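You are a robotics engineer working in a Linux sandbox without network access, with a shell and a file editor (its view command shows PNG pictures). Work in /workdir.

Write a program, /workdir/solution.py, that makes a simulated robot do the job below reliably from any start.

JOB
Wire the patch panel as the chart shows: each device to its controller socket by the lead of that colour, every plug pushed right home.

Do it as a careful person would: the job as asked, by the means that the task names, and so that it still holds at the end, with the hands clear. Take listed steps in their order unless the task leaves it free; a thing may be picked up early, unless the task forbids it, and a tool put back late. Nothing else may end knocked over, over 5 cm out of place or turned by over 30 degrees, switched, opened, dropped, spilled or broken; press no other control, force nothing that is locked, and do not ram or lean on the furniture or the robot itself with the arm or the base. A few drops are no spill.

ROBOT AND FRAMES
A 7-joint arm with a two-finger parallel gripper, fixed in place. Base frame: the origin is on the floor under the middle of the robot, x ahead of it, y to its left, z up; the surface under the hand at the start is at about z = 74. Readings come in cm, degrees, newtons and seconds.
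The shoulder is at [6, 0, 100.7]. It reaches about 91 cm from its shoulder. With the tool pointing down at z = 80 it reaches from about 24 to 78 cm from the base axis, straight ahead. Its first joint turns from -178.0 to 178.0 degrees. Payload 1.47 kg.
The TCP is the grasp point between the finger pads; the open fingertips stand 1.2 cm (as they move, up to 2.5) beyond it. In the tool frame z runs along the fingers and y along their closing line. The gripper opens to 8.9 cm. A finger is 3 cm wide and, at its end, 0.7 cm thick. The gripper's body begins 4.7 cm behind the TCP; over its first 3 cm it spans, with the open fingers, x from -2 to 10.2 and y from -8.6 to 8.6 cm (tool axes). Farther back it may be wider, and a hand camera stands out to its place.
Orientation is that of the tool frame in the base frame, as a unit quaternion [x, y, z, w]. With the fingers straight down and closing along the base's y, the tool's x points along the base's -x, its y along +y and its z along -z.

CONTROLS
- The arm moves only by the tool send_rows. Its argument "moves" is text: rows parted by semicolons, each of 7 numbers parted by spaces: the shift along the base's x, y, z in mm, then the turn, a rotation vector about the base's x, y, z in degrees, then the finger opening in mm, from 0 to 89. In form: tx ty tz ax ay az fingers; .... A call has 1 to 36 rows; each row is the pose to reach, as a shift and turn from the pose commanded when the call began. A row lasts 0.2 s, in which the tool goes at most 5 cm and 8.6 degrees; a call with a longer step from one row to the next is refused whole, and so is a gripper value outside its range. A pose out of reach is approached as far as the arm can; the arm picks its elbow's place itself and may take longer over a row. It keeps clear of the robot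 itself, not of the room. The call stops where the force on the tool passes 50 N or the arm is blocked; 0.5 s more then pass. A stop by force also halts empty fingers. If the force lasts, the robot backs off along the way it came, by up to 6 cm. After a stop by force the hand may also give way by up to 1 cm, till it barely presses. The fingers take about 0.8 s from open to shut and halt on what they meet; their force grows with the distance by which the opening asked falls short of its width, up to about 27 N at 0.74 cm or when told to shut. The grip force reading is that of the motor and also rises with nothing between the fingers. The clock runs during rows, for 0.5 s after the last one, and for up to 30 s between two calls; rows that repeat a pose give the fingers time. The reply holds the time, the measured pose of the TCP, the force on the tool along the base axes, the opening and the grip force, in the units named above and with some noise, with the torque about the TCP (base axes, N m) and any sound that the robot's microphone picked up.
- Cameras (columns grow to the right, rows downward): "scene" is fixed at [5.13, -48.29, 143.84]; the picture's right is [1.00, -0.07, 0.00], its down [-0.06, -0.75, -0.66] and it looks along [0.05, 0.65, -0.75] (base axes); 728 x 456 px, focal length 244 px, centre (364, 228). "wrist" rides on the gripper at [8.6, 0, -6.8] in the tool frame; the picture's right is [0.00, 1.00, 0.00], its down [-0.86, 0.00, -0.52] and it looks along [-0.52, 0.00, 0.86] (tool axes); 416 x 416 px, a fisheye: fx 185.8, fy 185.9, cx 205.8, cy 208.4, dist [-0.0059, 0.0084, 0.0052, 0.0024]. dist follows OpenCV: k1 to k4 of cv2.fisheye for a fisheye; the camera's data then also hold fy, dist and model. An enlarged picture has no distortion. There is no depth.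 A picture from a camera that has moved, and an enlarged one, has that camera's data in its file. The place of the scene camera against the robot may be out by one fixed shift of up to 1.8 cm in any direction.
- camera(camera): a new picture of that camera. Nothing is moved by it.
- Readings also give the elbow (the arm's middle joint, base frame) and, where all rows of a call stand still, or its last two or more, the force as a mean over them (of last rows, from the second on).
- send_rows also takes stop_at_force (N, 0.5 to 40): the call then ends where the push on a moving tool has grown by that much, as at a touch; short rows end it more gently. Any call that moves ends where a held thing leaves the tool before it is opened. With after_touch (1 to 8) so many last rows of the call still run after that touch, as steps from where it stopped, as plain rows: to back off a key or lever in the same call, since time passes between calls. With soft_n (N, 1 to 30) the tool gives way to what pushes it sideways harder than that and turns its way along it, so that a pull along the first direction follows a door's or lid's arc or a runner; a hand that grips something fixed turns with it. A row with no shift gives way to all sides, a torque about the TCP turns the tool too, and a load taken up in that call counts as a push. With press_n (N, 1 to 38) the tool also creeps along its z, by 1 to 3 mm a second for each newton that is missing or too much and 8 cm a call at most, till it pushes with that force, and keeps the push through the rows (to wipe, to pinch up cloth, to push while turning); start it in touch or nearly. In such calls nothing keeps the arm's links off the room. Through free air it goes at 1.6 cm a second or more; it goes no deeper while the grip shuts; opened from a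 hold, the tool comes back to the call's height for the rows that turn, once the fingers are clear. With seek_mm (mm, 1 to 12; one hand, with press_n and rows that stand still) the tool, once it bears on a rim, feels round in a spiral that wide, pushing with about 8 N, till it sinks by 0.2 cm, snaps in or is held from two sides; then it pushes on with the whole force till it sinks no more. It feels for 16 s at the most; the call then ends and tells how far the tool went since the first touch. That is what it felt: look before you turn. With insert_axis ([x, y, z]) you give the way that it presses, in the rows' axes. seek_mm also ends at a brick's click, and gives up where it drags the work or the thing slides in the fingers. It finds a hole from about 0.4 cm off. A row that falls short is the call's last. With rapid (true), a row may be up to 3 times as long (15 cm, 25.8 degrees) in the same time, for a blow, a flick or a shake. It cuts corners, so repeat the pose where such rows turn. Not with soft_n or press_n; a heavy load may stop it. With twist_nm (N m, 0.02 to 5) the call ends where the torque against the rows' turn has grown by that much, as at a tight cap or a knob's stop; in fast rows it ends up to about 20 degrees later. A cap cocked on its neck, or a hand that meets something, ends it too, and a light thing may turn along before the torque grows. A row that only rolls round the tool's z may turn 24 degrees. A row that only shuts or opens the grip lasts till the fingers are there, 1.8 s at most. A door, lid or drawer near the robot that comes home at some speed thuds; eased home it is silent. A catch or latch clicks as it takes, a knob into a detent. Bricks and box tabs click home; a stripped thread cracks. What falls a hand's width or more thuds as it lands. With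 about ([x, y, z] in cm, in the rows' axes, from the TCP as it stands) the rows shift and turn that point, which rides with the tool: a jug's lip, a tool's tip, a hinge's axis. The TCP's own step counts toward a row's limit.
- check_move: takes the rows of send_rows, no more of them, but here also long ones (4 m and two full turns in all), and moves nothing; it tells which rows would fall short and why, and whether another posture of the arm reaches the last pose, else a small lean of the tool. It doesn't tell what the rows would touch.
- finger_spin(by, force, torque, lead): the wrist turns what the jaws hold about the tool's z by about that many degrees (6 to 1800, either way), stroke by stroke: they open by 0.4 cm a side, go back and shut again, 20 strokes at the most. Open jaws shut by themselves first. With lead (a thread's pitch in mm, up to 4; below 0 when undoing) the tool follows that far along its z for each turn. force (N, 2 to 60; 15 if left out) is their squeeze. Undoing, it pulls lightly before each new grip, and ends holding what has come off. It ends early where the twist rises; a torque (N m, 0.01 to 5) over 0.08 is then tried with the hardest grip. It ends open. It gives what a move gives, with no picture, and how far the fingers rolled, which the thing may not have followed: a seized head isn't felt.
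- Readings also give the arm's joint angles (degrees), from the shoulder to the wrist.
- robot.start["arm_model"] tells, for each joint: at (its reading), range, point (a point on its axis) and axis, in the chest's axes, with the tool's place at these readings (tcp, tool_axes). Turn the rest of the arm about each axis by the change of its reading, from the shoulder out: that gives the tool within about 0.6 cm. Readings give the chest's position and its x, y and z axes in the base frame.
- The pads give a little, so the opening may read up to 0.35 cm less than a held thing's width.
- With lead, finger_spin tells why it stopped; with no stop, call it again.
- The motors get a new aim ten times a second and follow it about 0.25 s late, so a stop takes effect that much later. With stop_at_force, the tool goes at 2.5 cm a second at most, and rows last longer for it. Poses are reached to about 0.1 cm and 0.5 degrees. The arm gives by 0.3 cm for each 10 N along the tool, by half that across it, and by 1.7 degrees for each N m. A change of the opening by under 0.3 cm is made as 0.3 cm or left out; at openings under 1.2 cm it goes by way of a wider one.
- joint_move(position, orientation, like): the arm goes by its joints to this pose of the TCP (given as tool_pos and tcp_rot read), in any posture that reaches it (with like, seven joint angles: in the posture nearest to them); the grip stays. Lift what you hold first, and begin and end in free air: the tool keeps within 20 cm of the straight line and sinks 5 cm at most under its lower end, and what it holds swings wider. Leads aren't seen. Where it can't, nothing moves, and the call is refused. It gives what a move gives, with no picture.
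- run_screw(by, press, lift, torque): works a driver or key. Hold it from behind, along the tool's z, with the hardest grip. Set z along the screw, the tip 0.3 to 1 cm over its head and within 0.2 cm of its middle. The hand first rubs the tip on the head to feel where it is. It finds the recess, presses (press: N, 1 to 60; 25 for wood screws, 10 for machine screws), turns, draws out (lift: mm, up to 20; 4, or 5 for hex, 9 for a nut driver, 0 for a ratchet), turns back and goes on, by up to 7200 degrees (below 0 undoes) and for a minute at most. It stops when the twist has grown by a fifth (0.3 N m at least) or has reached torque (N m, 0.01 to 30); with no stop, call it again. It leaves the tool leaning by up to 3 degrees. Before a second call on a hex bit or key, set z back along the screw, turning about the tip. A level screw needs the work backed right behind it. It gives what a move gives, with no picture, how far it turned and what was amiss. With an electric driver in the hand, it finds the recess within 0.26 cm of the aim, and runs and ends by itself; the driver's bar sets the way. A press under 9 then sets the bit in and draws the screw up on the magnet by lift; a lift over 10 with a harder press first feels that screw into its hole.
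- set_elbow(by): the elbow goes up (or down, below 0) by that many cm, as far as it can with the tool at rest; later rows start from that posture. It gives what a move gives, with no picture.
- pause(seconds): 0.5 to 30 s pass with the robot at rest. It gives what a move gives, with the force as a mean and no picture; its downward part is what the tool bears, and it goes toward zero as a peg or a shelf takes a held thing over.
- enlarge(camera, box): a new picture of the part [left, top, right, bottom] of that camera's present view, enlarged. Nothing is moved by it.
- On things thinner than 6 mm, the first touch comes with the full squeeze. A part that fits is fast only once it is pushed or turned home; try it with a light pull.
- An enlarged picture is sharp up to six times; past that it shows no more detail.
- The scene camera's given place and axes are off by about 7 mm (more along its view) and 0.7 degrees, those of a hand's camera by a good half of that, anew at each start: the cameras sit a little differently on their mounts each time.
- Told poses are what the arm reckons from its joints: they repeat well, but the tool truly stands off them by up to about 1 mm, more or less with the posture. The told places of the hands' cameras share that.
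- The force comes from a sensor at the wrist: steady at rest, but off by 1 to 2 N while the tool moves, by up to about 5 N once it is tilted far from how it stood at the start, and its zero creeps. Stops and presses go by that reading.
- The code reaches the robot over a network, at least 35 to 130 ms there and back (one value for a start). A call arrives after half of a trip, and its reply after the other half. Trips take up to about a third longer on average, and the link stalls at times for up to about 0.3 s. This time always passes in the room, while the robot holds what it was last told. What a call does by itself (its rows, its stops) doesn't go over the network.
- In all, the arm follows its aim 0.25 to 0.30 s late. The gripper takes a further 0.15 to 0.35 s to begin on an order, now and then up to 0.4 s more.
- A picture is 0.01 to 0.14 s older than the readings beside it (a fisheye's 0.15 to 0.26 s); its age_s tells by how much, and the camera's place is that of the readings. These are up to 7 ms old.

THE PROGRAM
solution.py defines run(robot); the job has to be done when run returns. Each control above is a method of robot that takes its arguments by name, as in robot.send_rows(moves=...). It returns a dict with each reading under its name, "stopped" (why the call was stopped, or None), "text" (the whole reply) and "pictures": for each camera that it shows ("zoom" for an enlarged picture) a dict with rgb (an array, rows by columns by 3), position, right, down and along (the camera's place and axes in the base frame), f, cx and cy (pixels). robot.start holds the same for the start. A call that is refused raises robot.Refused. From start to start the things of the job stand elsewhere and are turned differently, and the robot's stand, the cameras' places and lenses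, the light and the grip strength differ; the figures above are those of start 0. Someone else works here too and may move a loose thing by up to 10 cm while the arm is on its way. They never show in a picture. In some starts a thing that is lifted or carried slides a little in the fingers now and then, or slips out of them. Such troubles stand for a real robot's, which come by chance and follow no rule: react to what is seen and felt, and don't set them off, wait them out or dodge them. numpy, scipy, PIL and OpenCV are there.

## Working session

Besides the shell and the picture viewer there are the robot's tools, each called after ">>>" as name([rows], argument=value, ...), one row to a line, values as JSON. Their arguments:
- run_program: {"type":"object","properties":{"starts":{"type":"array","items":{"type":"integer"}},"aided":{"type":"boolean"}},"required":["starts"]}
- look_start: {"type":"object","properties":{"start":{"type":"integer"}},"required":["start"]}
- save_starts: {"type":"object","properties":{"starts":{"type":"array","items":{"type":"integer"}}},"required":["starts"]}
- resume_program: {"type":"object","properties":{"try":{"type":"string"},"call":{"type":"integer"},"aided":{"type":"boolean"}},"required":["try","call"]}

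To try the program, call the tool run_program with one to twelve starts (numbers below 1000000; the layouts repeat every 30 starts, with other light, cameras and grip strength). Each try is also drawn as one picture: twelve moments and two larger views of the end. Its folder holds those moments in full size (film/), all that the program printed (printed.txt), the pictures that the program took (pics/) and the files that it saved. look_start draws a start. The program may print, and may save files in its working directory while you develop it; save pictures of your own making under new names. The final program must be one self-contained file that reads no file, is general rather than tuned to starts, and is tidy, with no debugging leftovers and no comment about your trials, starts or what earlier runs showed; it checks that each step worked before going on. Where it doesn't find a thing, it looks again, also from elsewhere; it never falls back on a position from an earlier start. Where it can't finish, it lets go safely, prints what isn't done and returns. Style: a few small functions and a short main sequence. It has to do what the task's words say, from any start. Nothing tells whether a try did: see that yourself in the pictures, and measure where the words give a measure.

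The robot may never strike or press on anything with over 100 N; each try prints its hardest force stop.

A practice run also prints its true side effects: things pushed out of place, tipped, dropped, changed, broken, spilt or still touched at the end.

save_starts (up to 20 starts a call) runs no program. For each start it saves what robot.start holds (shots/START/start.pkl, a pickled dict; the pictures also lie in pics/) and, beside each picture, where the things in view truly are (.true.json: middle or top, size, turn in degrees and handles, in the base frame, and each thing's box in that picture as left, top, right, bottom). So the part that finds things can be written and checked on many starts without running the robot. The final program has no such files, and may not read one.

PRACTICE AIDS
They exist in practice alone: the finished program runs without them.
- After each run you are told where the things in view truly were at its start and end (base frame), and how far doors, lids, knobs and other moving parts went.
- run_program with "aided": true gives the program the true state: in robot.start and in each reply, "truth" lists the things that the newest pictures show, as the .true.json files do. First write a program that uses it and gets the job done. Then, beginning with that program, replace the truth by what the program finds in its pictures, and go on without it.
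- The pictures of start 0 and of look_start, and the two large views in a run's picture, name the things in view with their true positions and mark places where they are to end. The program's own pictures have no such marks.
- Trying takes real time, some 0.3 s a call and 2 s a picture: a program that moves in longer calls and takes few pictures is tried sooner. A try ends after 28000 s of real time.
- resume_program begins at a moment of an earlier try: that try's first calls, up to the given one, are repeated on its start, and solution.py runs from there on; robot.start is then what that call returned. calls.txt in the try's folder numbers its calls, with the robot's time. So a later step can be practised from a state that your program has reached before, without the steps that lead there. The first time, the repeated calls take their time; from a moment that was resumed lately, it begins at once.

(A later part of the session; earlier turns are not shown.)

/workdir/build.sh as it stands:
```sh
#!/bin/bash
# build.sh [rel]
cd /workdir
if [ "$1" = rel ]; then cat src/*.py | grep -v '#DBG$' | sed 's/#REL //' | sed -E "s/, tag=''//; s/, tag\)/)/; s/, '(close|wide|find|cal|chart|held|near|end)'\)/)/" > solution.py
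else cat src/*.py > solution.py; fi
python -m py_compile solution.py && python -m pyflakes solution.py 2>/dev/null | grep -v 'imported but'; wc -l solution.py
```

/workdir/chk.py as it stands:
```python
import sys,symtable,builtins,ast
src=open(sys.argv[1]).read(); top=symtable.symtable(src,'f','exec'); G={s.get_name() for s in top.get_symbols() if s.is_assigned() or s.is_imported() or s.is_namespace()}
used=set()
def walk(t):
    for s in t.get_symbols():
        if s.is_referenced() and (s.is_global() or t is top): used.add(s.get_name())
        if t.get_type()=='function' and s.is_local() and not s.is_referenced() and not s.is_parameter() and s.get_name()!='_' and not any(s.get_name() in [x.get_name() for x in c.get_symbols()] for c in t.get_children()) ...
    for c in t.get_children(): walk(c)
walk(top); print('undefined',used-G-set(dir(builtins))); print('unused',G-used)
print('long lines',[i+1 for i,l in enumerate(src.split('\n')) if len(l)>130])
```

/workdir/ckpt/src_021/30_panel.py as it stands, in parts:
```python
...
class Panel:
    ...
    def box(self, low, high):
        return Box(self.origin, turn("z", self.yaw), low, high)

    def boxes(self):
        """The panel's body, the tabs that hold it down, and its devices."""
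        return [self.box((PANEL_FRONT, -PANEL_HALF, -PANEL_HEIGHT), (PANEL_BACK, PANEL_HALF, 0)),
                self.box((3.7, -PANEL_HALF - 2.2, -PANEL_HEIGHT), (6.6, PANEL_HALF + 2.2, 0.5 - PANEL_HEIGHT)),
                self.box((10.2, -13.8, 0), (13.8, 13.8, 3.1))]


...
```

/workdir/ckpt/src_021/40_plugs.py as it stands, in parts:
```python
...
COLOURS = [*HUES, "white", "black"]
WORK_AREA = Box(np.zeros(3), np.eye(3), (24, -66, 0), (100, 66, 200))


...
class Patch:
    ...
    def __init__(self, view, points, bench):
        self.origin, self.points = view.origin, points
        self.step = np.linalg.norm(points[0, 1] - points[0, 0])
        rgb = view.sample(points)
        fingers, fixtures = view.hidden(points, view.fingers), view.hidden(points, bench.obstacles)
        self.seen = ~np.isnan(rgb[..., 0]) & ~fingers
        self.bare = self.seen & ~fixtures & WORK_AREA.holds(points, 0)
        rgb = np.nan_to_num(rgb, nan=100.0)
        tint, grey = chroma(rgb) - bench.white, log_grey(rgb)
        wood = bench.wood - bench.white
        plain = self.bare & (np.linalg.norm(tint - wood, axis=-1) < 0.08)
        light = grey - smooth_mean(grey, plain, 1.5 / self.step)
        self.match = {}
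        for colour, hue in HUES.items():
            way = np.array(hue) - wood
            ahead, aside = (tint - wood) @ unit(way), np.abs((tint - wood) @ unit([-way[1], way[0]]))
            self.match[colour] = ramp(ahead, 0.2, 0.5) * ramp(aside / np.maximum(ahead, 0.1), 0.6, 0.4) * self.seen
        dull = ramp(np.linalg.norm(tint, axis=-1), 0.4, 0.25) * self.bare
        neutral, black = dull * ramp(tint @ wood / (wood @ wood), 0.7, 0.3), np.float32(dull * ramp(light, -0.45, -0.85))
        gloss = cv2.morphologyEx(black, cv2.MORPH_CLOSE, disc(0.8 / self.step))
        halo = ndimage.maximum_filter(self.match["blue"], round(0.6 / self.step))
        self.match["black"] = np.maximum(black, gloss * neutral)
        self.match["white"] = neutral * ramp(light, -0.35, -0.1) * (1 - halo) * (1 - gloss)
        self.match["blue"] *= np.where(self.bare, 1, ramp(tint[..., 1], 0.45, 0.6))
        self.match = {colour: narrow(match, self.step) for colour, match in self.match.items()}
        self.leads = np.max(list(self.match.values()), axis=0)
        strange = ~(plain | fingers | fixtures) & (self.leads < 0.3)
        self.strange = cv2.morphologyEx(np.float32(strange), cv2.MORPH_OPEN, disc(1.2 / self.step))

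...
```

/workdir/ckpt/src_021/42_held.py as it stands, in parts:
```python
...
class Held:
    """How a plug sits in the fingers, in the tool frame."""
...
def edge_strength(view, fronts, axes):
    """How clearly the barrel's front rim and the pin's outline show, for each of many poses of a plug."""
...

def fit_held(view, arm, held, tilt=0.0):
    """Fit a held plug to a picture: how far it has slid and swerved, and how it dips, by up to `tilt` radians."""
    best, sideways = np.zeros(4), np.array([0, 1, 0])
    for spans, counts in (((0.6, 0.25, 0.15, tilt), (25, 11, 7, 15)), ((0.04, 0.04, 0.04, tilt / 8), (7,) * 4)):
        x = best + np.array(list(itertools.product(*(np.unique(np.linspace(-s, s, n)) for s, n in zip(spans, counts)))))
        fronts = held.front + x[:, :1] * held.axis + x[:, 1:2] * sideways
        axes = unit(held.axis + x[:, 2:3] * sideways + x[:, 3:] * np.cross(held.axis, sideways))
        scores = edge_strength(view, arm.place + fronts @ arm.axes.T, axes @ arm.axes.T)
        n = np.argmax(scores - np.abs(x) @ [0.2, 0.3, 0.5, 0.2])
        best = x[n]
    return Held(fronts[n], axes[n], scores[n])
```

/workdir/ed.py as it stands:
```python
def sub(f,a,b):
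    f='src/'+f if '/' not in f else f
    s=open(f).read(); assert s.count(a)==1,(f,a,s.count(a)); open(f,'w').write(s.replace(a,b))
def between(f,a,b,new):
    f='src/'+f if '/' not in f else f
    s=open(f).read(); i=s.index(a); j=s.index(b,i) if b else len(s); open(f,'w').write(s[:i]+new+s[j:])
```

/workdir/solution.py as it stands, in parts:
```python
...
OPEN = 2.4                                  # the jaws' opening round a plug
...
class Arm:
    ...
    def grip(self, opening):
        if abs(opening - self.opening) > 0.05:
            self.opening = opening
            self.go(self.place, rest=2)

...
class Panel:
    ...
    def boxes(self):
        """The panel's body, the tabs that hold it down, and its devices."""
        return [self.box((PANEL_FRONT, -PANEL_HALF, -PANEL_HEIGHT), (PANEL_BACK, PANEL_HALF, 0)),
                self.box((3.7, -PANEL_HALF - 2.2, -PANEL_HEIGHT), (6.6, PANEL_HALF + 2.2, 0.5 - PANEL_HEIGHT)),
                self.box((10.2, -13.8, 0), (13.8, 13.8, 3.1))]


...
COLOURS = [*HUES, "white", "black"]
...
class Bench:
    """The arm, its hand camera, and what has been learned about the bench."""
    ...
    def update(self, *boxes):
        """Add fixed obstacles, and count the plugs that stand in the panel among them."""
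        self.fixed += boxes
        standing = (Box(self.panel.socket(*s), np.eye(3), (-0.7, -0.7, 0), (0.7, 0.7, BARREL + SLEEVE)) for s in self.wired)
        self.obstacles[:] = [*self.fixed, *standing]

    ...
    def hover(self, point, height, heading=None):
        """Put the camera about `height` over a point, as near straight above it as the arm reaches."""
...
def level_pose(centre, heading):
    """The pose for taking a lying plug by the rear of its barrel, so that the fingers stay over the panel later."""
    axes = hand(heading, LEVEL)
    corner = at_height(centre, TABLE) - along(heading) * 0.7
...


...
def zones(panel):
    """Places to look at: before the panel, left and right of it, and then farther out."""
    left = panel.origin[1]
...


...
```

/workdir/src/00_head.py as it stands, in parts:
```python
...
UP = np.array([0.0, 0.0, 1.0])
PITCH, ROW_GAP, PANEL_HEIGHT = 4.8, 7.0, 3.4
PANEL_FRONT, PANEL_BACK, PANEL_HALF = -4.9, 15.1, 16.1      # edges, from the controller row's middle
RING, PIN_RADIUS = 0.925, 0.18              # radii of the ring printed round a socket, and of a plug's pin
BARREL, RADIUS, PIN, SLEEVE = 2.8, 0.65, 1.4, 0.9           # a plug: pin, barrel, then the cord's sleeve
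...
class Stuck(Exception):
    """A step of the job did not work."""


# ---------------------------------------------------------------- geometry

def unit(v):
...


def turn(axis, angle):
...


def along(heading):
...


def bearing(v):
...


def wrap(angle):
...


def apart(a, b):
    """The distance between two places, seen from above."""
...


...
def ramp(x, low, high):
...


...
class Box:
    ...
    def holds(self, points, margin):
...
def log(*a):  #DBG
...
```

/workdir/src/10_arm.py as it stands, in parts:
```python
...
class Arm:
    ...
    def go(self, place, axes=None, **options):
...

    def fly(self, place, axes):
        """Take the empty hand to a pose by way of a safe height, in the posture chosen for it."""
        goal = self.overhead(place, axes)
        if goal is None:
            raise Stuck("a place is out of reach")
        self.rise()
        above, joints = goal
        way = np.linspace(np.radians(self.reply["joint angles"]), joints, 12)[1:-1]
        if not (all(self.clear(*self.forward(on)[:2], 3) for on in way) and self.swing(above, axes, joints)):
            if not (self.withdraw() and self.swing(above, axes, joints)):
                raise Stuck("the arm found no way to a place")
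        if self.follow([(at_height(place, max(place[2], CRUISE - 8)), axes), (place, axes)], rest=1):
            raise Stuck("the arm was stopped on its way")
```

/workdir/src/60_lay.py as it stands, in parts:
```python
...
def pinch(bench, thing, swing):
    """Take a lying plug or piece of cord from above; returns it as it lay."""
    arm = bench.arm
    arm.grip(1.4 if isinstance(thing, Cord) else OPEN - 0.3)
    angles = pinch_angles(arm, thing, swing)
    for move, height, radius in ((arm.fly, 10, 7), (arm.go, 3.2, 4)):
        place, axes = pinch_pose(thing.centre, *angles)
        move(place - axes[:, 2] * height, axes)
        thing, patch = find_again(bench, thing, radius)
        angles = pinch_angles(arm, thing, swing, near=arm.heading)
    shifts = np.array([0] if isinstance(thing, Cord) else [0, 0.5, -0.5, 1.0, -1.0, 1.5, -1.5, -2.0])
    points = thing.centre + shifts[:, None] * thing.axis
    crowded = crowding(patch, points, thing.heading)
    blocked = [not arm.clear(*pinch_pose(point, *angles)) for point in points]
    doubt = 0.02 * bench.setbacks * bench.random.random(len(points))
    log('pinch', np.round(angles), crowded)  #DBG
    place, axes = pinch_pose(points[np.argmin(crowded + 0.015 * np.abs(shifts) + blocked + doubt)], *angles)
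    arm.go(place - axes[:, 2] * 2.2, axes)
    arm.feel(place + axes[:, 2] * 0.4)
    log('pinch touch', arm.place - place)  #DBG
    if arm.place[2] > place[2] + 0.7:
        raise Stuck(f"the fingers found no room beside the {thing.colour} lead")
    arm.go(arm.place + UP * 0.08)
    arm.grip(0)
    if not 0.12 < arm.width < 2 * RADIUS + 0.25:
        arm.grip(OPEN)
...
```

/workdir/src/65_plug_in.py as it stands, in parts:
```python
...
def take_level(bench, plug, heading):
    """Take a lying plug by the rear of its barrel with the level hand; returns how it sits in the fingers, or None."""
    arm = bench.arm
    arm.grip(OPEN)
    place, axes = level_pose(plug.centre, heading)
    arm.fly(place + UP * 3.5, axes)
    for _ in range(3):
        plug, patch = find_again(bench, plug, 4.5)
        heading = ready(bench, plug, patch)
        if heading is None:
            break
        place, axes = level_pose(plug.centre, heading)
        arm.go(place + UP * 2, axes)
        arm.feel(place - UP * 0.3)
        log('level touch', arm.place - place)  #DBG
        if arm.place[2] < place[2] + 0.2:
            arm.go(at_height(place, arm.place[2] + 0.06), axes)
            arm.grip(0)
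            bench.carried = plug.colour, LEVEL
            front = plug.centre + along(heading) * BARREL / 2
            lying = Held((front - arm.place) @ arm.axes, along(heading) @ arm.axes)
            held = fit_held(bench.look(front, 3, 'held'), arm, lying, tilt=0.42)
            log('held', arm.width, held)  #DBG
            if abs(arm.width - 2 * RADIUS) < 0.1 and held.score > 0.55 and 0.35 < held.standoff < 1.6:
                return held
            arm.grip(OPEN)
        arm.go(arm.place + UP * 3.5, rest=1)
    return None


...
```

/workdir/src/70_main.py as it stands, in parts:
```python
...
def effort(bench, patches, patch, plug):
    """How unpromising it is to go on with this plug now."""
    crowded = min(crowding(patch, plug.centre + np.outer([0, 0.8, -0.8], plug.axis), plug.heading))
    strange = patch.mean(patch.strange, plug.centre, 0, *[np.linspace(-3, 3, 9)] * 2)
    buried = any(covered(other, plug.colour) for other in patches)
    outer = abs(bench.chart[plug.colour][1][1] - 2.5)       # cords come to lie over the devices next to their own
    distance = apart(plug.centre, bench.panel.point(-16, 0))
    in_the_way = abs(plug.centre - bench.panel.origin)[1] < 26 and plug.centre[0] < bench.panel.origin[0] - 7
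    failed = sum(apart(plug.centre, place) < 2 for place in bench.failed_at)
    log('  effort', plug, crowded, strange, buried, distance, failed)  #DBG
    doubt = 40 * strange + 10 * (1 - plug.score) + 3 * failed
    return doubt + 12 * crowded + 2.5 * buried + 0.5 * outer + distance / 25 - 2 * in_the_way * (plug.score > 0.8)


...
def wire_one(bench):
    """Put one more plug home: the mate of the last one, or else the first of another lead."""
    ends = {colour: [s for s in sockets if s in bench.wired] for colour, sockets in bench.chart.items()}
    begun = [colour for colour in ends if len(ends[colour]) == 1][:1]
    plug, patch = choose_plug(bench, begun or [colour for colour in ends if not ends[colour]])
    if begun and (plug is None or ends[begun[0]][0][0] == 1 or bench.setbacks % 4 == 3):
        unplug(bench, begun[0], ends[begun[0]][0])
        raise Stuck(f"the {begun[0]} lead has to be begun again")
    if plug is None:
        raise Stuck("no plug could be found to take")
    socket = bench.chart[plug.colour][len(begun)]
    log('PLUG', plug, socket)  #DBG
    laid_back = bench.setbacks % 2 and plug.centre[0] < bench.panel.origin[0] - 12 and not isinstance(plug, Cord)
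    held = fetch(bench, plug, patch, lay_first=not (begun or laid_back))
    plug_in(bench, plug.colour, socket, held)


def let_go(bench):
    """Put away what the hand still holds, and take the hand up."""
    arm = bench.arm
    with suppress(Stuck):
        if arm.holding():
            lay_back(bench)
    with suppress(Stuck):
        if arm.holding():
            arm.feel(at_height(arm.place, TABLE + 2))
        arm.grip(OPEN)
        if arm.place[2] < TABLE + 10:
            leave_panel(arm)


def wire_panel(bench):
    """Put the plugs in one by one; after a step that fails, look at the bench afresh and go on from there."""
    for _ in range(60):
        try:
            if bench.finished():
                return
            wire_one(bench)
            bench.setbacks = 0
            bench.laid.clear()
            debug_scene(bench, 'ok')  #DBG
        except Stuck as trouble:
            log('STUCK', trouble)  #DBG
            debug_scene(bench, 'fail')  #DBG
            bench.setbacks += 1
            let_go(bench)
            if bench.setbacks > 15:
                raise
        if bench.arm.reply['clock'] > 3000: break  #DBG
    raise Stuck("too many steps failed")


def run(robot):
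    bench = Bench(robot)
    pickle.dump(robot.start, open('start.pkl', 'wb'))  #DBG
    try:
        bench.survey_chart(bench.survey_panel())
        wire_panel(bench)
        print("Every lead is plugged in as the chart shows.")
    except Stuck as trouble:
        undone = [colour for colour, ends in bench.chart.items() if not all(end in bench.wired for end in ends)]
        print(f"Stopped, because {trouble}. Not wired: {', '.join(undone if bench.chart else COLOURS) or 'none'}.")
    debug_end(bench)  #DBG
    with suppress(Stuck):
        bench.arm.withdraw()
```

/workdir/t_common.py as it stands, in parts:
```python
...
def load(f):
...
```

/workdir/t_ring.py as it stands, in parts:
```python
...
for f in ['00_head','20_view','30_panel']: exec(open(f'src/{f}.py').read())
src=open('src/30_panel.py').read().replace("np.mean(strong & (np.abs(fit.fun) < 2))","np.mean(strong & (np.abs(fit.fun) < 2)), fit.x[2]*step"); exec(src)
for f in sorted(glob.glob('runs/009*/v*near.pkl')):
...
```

View /workdir/v/m.jpg

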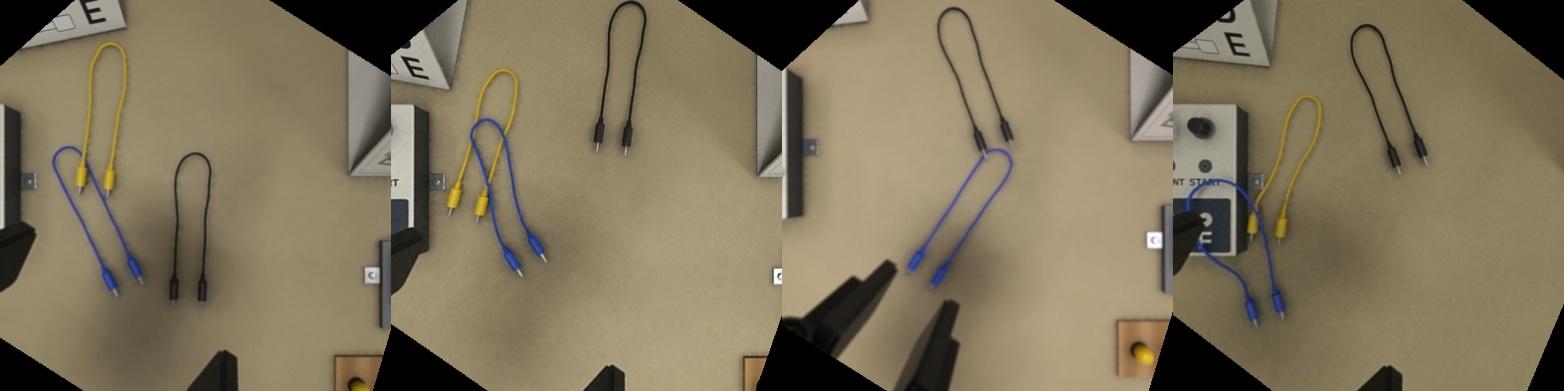

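```bash
cd /workdir; python - <<'E'
from ed import *
sub('00_head.py','RING, PIN_RADIUS = 0.925, 0.18              # radii of the ring printed round a socket, and of a plug\'s pin',
 'RING = 0.925                                # radius of the ring printed round a socket')
sub('00_head.py','''RING = 0.925 ''','''WORK_AREA = (-32, -61, -10), (45, 62, 30)                   # this job's part of the bench, from the same point
RING = 0.925 ''')
sub('40_plugs.py','WORK_AREA = Box(np.zeros(3), np.eye(3), (24, -66, 0), (100, 66, 200))\n','')
sub('40_plugs.py','WORK_AREA.holds(points, 0)','bench.panel.box(*WORK_AREA).holds(points, 0)')
sub('30_panel.py','''        """The panel's body, the tabs that hold it down, and its devices."""''','''        """The panel's body, the tabs that hold it down, its devices, and the next job's place to the right."""''')
sub('30_panel.py','''                self.box((10.2, -13.8, 0), (13.8, 13.8, 3.1))]''','''                self.box((10.2, -13.8, 0), (13.8, 13.8, 3.1)),
                self.box((4, -110, -PANEL_HEIGHT), (45, WORK_AREA[0][1] - 1, 24))]''')
sub('10_arm.py','''    def fly(self, place, axes):''','''    def approach(self, place, axes):
        """Go straight to a pose near by, or by way of a safe height if the hand has to turn much."""
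        far_round = Rotation.from_matrix(axes @ self.axes.T).magnitude() > 0.6
        (self.fly if far_round else self.go)(place, axes)

    def fly(self, place, axes):''')
sub('60_lay.py','(arm.go, 3.2, 4))','(arm.approach, 3.2, 4))')
sub('60_lay.py','    arm.go(place - axes[:, 2] * 2.2, axes)','    arm.approach(place - axes[:, 2] * 2.2, axes)')
sub('65_plug_in.py','''        if heading is None:
            break
        place, axes = level_pose''','''        if heading is None or abs(wrap(heading - arm.heading)) > 30:
            break
        place, axes = level_pose''')
between('42_held.py','def fit_held',None,'''def fit_held(view, arm, held, tilt=0.0):
    """Fit a held plug to a picture: how far it has slid and swerved, and how it dips, by up to `tilt` radians.

    It dips as it lay on the bench: a plug that points up rests on the rear of its barrel.
    """
    best, sideways = np.zeros(4), np.array([0, 1, 0])
    down = np.cross(held.axis, sideways)
    for spans, counts in (((0.6, 0.25, 0.15, tilt), (25, 11, 7, 15)), ((0.04, 0.04, 0.04, tilt / 8), (7,) * 4)):
        x = best + np.array(list(itertools.product(*(np.unique(np.linspace(-s, s, n)) for s, n in zip(spans, counts)))))
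        fronts = held.front + x[:, :1] * held.axis + x[:, 1:2] * sideways + np.minimum(x[:, 3:], 0) * BARREL * down
        axes = unit(held.axis + x[:, 2:3] * sideways + x[:, 3:] * down)
        scores = edge_strength(view, arm.place + fronts @ arm.axes.T, axes @ arm.axes.T)
        n = np.argmax(scores - np.abs(x) @ [0.2, 0.3, 0.5, 0.2])
        best = x[n]
    return Held(fronts[n], axes[n], scores[n])


''')
sub('70_main.py','''    outer = abs(bench.chart[plug.colour][1][1] - 2.5)       # cords come to lie over the devices next to their own''',
'''    outer = sum(abs(place - 2.5) - 1 for _, place in bench.chart[plug.colour])      # slack gathers over the inner sockets''')
sub('70_main.py','''    doubt = 40 * strange + 10 * (1 - plug.score) + 3 * failed
    return doubt + 12 * crowded + 2.5 * buried + 0.5 * outer +''','''    doubt = 40 * strange + 4.5 * ramp(plug.score, 0.85, 0.6) + 3 * failed
    return doubt + 12 * crowded + 2.5 * buried + outer +''')
sub('70_main.py','''    laid_back = bench.setbacks % 2 and plug.centre[0] < bench.panel.origin[0] - 12 and not isinstance(plug, Cord)''',
'''    laid_back = bench.setbacks % 2 and plug.centre[0] < bench.panel.origin[0] - 12 and not isinstance(plug, Cord)''')
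E
sed -i 's/d\[.boxes.\]\[:4\]/d["boxes"][:5]/' mkexp.py; ./build.sh
cat > t_h2.py <<'E'
import os; os.environ['ECHO']=''
exec(open('t_common.py').read())
# refit 'held' pictures and compare the tip with the truth
import ast,re
rows=[]
for r in sorted(glob.glob('runs/021*')):
    L=open(r+'/log.txt').read().split('\n')
    for f in sorted(glob.glob(r+'/v*_held.pkl')):
        d,b,v=load(f); arm=NS(place=d['tool'][0],axes=d['tool'][1]); h=bearing(np.cross(UP,arm.axes[:,1]))
        n=int(os.path.basename(f)[1:4]); i=[k for k,l in enumerate(L) if l.startswith(f'  pic {n} ')][0]; old=L[i+1]
        p=int(re.search(r' p(-?\d+)',old)[1])
        if abs(p-1)<4 and n%9: continue
        held=fit_held(v,arm,Held((d['centre']-arm.place)@arm.axes,along(h)@arm.axes),.42)
        t=min((t for t in d['truth'] if t['name']=='plug'),key=lambda t:apart(t['centre'],d['centre']))
        c=arm.place+arm.axes@(held.front-held.axis*1.1); e=(c-t['centre'])@turn('z',h)
        print(r[-2:],n,old[10:],held,*(('true p',90-t['tilt'],e) if np.linalg.norm(e)<2 else ()))
E
python t_h2.py
```

```text
1417 solution.py
34 64 <off0.81 y0.03 p8 w-1 sc0.79> <off0.81 y0.03 p8 w-1 sc0.79> true p 6 [-0.01  0.01 -0.  ]
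37 72 <off0.70 y0.01 p1 w-0 sc0.78> <off0.70 y0.02 p1 w-0 sc0.77> true p 0 [-0.05 -0.02 -0.02]
37 91 <off0.80 y0.08 p7 w-1 sc0.76> <off0.80 y0.07 p7 w-1 sc0.77>
37 99 <off0.72 y0.06 p2 w-0 sc0.80> <off0.72 y0.06 p2 w0 sc0.79>
40 95 <off0.81 y-0.14 p5 w1 sc0.71> <off0.81 y-0.14 p5 w1 sc0.71> true p 5 [0.07 0.08 0.04]
42 36 <off0.87 y0.00 p6 w-0 sc0.78> <off0.87 y0.01 p6 w-0 sc0.78> true p 5 [0.19 0.02 0.06]
42 99 <off0.76 y-0.09 p1 w-1 sc0.84> <off0.76 y-0.09 p1 w-1 sc0.85>
44 81 <off0.26 y0.12 p-15 w-0 sc0.91> <off0.20 y0.12 p-11 w0 sc0.90>
44 83 <off0.46 y0.03 p-11 w0 sc0.90> <off0.35 y0.04 p-9 w0 sc0.88>
44 90 <off0.79 y0.02 p1 w0 sc0.84> <off0.76 y0.02 p0 w0 sc0.84>
45 25 <off0.78 y0.00 p5 w-1 sc0.80> <off0.83 y0.00 p6 w-0 sc0.80> true p 5 [ 0.11 -0.01  0.07]
45 72 <off1.11 y-0.03 p19 w1 sc0.75> <off1.11 y-0.03 p19 w1 sc0.76> true p 19 [-0.04 -0.07  0.01]
45 112 <off0.84 y0.05 p6 w1 sc0.85> <off0.82 y0.05 p5 w1 sc0.84>
46 70 <off1.12 y0.16 p13 w1 sc0.68> <off0.95 y0.18 p7 w-0 sc0.64>
47 50 <off0.34 y0.13 p-16 w-0 sc0.89> <off0.32 y0.12 p-12 w-0 sc0.89>
47 52 <off0.40 y0.02 p-16 w0 sc0.91> <off0.40 y0.02 p-11 w1 sc0.89>
47 105 <off0.71 y-0.01 p5 w0 sc0.81> <off0.71 y-0.00 p5 w1 sc0.82> true p 4 [ 0.05 -0.06  0.04]
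50 65 <off0.38 y0.11 p-13 w0 sc0.90> <off0.33 y0.11 p-9 w-1 sc0.89>
50 90 <off0.61 y-0.01 p1 w0 sc0.87> <off0.61 y-0.01 p1 w0 sc0.87> true p 0 [-0.04 -0.01  0.07]
52 90 <off0.81 y-0.02 p8 w1 sc0.85> <off0.81 y-0.02 p8 w1 sc0.85>
52 133 <off0.75 y0.01 p5 w-0 sc0.79> <off0.75 y0.02 p5 w0 sc0.80> true p 3 [-0.09  0.04  0.04]
53 72 <off0.75 y0.09 p1 w0 sc0.85> <off0.75 y0.09 p1 w-0 sc0.85> true p 0 [ 0.   -0.02  0.07]
53 105 <off0.91 y0.34 p5 w-5 sc0.86> <off0.91 y0.33 p5 w-5 sc0.86>
54 77 <off0.37 y0.05 p-12 w0 sc0.93> <off0.32 y0.06 p-9 w-0 sc0.91> true p -11 [ 0.08 -0.05  0.03]
54 84 <off1.08 y-0.32 p10 w3 sc0.82> <off1.06 y-0.31 p10 w3 sc0.81> true p 10 [0.13 0.13 0.04]
54 99 <off0.76 y-0.12 p1 w0 sc0.85> <off0.76 y-0.12 p1 w0 sc0.85> true p 0 [ 0.07  0.12 -0.03]
54 109 <off1.31 y-0.25 p19 w2 sc0.63> <off0.86 y-0.42 p0 w7 sc0.81>
```

```bash
cd /workdir; python - <<'E'
from ed import *
sub('42_held.py','((0.6, 0.25, 0.15, tilt), (25, 11, 7, 15))','((0.6, 0.35, 0.15, tilt), (25, 15, 7, 15))')
sub('65_plug_in.py','''    arm = bench.arm
    arm.grip(OPEN)
    place, axes = level_pose(plug.centre, heading)
    arm.fly(place + UP * 3.5, axes)''','''    arm, back = bench.arm, 0
    arm.grip(OPEN)
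    place, axes = level_pose(plug.centre, heading)
    arm.fly(place + UP * 3.5, axes)''')
sub('65_plug_in.py','''        place, axes = level_pose(plug.centre, heading)
        arm.go(place + UP * 2, axes)''','''        place, axes = level_pose(plug.centre - along(heading) * back, heading)
        arm.go(place + UP * 2, axes)''')
sub('65_plug_in.py','''                return held
            arm.grip(OPEN)''','''                return held
            back = np.clip(back + 0.55 - held.standoff, 0, 0.4)
            arm.grip(OPEN)''')
E
python t_h2.py | awk '{print $1,$2,$5,$7,"->",$8,$9,$10,$11,$12}' | grep -E '^(54|46|44|45 72)'; ./build.sh; rm -rf ckpt/src_022; mkdir -p ckpt/src_022; cp src/* ckpt/src_022/; python chk.py solution.py | grep -E 'undef'; python - <<'E'
import os; os.environ['ECHO']=''
exec(open('t_common.py').read())
# the next job's box must leave every view pose and every start plug within reach
import json
class R: pass
for s in range(30):
    r=R(); r.start=pickle.load(open(f'shots/{s}/start.pkl','rb')); b=Bench(r)
    f=glob.glob(f'runs/0[12][1767]_start{s}/v*_wide.pkl')+glob.glob(f'runs/021_start{s+30}/v*_wide.pkl')
    if not f: continue
    d=pickle.load(open(f[0],'rb')); b.panel=Panel(*d['panel']); b.update(*b.panel.boxes(),Box(**d['boxes'][3])) if 'boxes' in d else b.update(*b.panel.boxes())
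    out=[]; b.arm.fly=lambda p,a: out.append(p.round(0))
    for z in zones(b.panel):
        try: b.hover(z,1.45*24)
        except Stuck: out.append(None)
    print(s,b.panel.origin[:2].round(0),[o is not None for o in out].count(False),out[2],out[-1])
E
```

```text
1418 solution.py
undefined set()
0 [52. -5.] 0 [ 50. -34. 100.] [ 61. -41. 100.]
1 [57. -5.] 0 [ 50. -34. 100.] [ 61. -41. 100.]
2 [52. 10.] 0 [ 49. -28. 100.] [ 61. -41. 100.]
3 [52.  5.] 0 [ 50. -30. 100.] [ 61. -41. 100.]
4 [57. 10.] 0 [ 50. -27. 100.] [ 61. -41. 100.]
6 [52. 10.] 0 [ 49. -28. 100.] [ 61. -41. 100.]
7 [57.  0.] 0 [ 50. -32. 100.] [ 61. -41. 100.]
8 [ 52. -10.] 0 [ 50. -37. 100.] [ 61. -41. 100.]
10 [57. -0.] 0 [ 50. -32. 100.] [ 61. -41. 100.]
12 [52. -0.] 0 [ 50. -32. 100.] [ 61. -41. 100.]
13 [52.  5.] 0 [ 49. -30. 100.] [ 61. -41. 100.]
14 [52. 10.] 0 [ 49. -27. 100.] [ 61. -41. 100.]
15 [52.  5.] 0 [ 50. -30. 100.] [ 61. -41. 100.]
16 [52. -5.] 0 [ 50. -34. 100.] [ 61. -41. 100.]
17 [52.  0.] 0 [ 50. -32. 100.] [ 61. -41. 100.]
18 [52. -5.] 0 [ 50. -35. 100.] [ 61. -41. 100.]
20 [62. -5.] 0 [ 50. -34. 100.] [ 61. -41. 100.]
22 [ 52. -10.] 0 [ 50. -37. 100.] [ 61. -41. 100.]
23 [52.  0.] 0 [ 50. -32. 100.] [ 61. -41. 100.]
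24 [52.  0.] 0 [ 50. -32. 100.] [ 61. -41. 100.]Traceback (most recent call last):
  File "/workdir/t_h2.py", line 13, in <module>
    held=fit_held(v,arm,Held((d['centre']-arm.place)@arm.axes,along(h)@arm.axes),.42)
  File "<string>", line 56, in fit_held
  File "<string>", line 41, in edge_strength
  File "<string>", line 41, in <genexpr>
  File "<string>", line 26, in sample
cv2.error: OpenCV(4.12.0) /io/opencv/modules/imgproc/src/imgwarp.cpp:1713: error: (-215:Assertion failed) dst.cols < SHRT_MAX && dst.rows < SHRT_MAX && src.cols < SHRT_MAX && src.rows < SHRT_MAX in function 'remap'
```

```bash
cd /workdir; python - <<'E'
from ed import *
sub('42_held.py','(25, 15, 7, 15))','(25, 15, 7, 11))')
sub('00_head.py','''    """A step of the job did not work."""
''','''    """A step of the job did not work."""


TROUBLE = (Stuck, ValueError, cv2.error)    # the last two come from a picture in which there is nothing to fit
''')
s=open('src/70_main.py').read()
s=s.replace('except Stuck as trouble:\n            log(\'STUCK\', trouble)  #DBG','except TROUBLE as trouble:  #DBG\n        #REL except TROUBLE:\n            log(\'STUCK\', trouble if isinstance(trouble, Stuck) else __import__("traceback").format_exc())  #DBG')
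s=s.replace('    except Stuck as trouble:\n        undone','    except TROUBLE as trouble:\n        undone').replace('suppress(Stuck)','suppress(*TROUBLE)')
s=s.replace('''        undone = [colour for colour, ends in bench.chart.items() if not all(end in bench.wired for end in ends)]
        print(f"Stopped, because {trouble}. Not wired: {', '.join(undone if bench.chart else COLOURS) or 'none'}.")''',
'''        done = [colour for colour, ends in bench.chart.items() if all(end in bench.wired for end in ends)]
        print(f"Stopped: {trouble}. Leads not wired: {[colour for colour in COLOURS if colour not in done]}")''')
open('src/70_main.py','w').write(s)
E
python t_h2.py | awk '{print $1,$2,$5,$7,"->",$8,$9,$10,$11,$12,$15}' ; ./build.sh rel; python chk.py solution.py | grep -v local; ./build.sh; cp src/* ckpt/src_022/
```

```text
34 64 p8 sc0.79> -> <off0.78 y0.03 p7 w-1 sc0.79> 6
37 72 p1 sc0.78> -> <off0.68 y0.02 p1 w-0 sc0.77> 0
37 91 p7 sc0.76> -> <off0.80 y0.07 p7 w-1 sc0.76> 
37 99 p2 sc0.80> -> <off0.73 y0.06 p2 w0 sc0.79> 
40 95 p5 sc0.71> -> <off0.84 y-0.14 p6 w-0 sc0.71> 5
42 36 p6 sc0.78> -> <off0.87 y0.01 p6 w-0 sc0.79> 5
42 99 p1 sc0.84> -> <off0.76 y-0.09 p1 w-1 sc0.85> 
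44 81 p-15 sc0.91> -> <off0.14 y0.12 p-12 w0 sc0.89> 
44 83 p-11 sc0.90> -> <off0.39 y0.04 p-9 w0 sc0.87> 
44 90 p1 sc0.84> -> <off0.82 y0.01 p2 w0 sc0.84> 
45 25 p5 sc0.80> -> <off0.79 y0.00 p5 w-0 sc0.80> 5
45 72 p19 sc0.75> -> <off1.09 y-0.03 p19 w1 sc0.76> 19
45 112 p6 sc0.85> -> <off0.81 y0.05 p5 w-0 sc0.83> 
46 70 p13 sc0.68> -> <off0.96 y0.18 p7 w-0 sc0.64> 
47 50 p-16 sc0.89> -> <off0.30 y0.12 p-12 w-0 sc0.89> 
47 52 p-16 sc0.91> -> <off0.34 y0.02 p-12 w1 sc0.88> 
47 105 p5 sc0.81> -> <off0.71 y-0.00 p5 w1 sc0.82> 4
50 65 p-13 sc0.90> -> <off0.31 y0.11 p-10 w0 sc0.89> 
50 90 p1 sc0.87> -> <off0.61 y-0.01 p1 w0 sc0.87> 0
52 90 p8 sc0.85> -> <off0.81 y-0.02 p8 w1 sc0.85> 
52 133 p5 sc0.79> -> <off0.75 y0.02 p5 w0 sc0.80> 3
53 72 p1 sc0.85> -> <off0.75 y0.09 p1 w-0 sc0.85> 0
53 105 p5 sc0.86> -> <off0.91 y0.34 p5 w-6 sc0.85> 
54 77 p-12 sc0.93> -> <off0.34 y0.06 p-9 w-0 sc0.91> -11
54 84 p10 sc0.82> -> <off1.09 y-0.31 p11 w4 sc0.81> 10
54 99 p1 sc0.85> -> <off0.76 y-0.12 p1 w0 sc0.85> 0
54 109 p19 sc0.63> -> <off0.85 y-0.42 p0 w6 sc0.90> 
1362 solution.py
undefined set()
unused {'run'}
long lines [1288]
1422 solution.py
```

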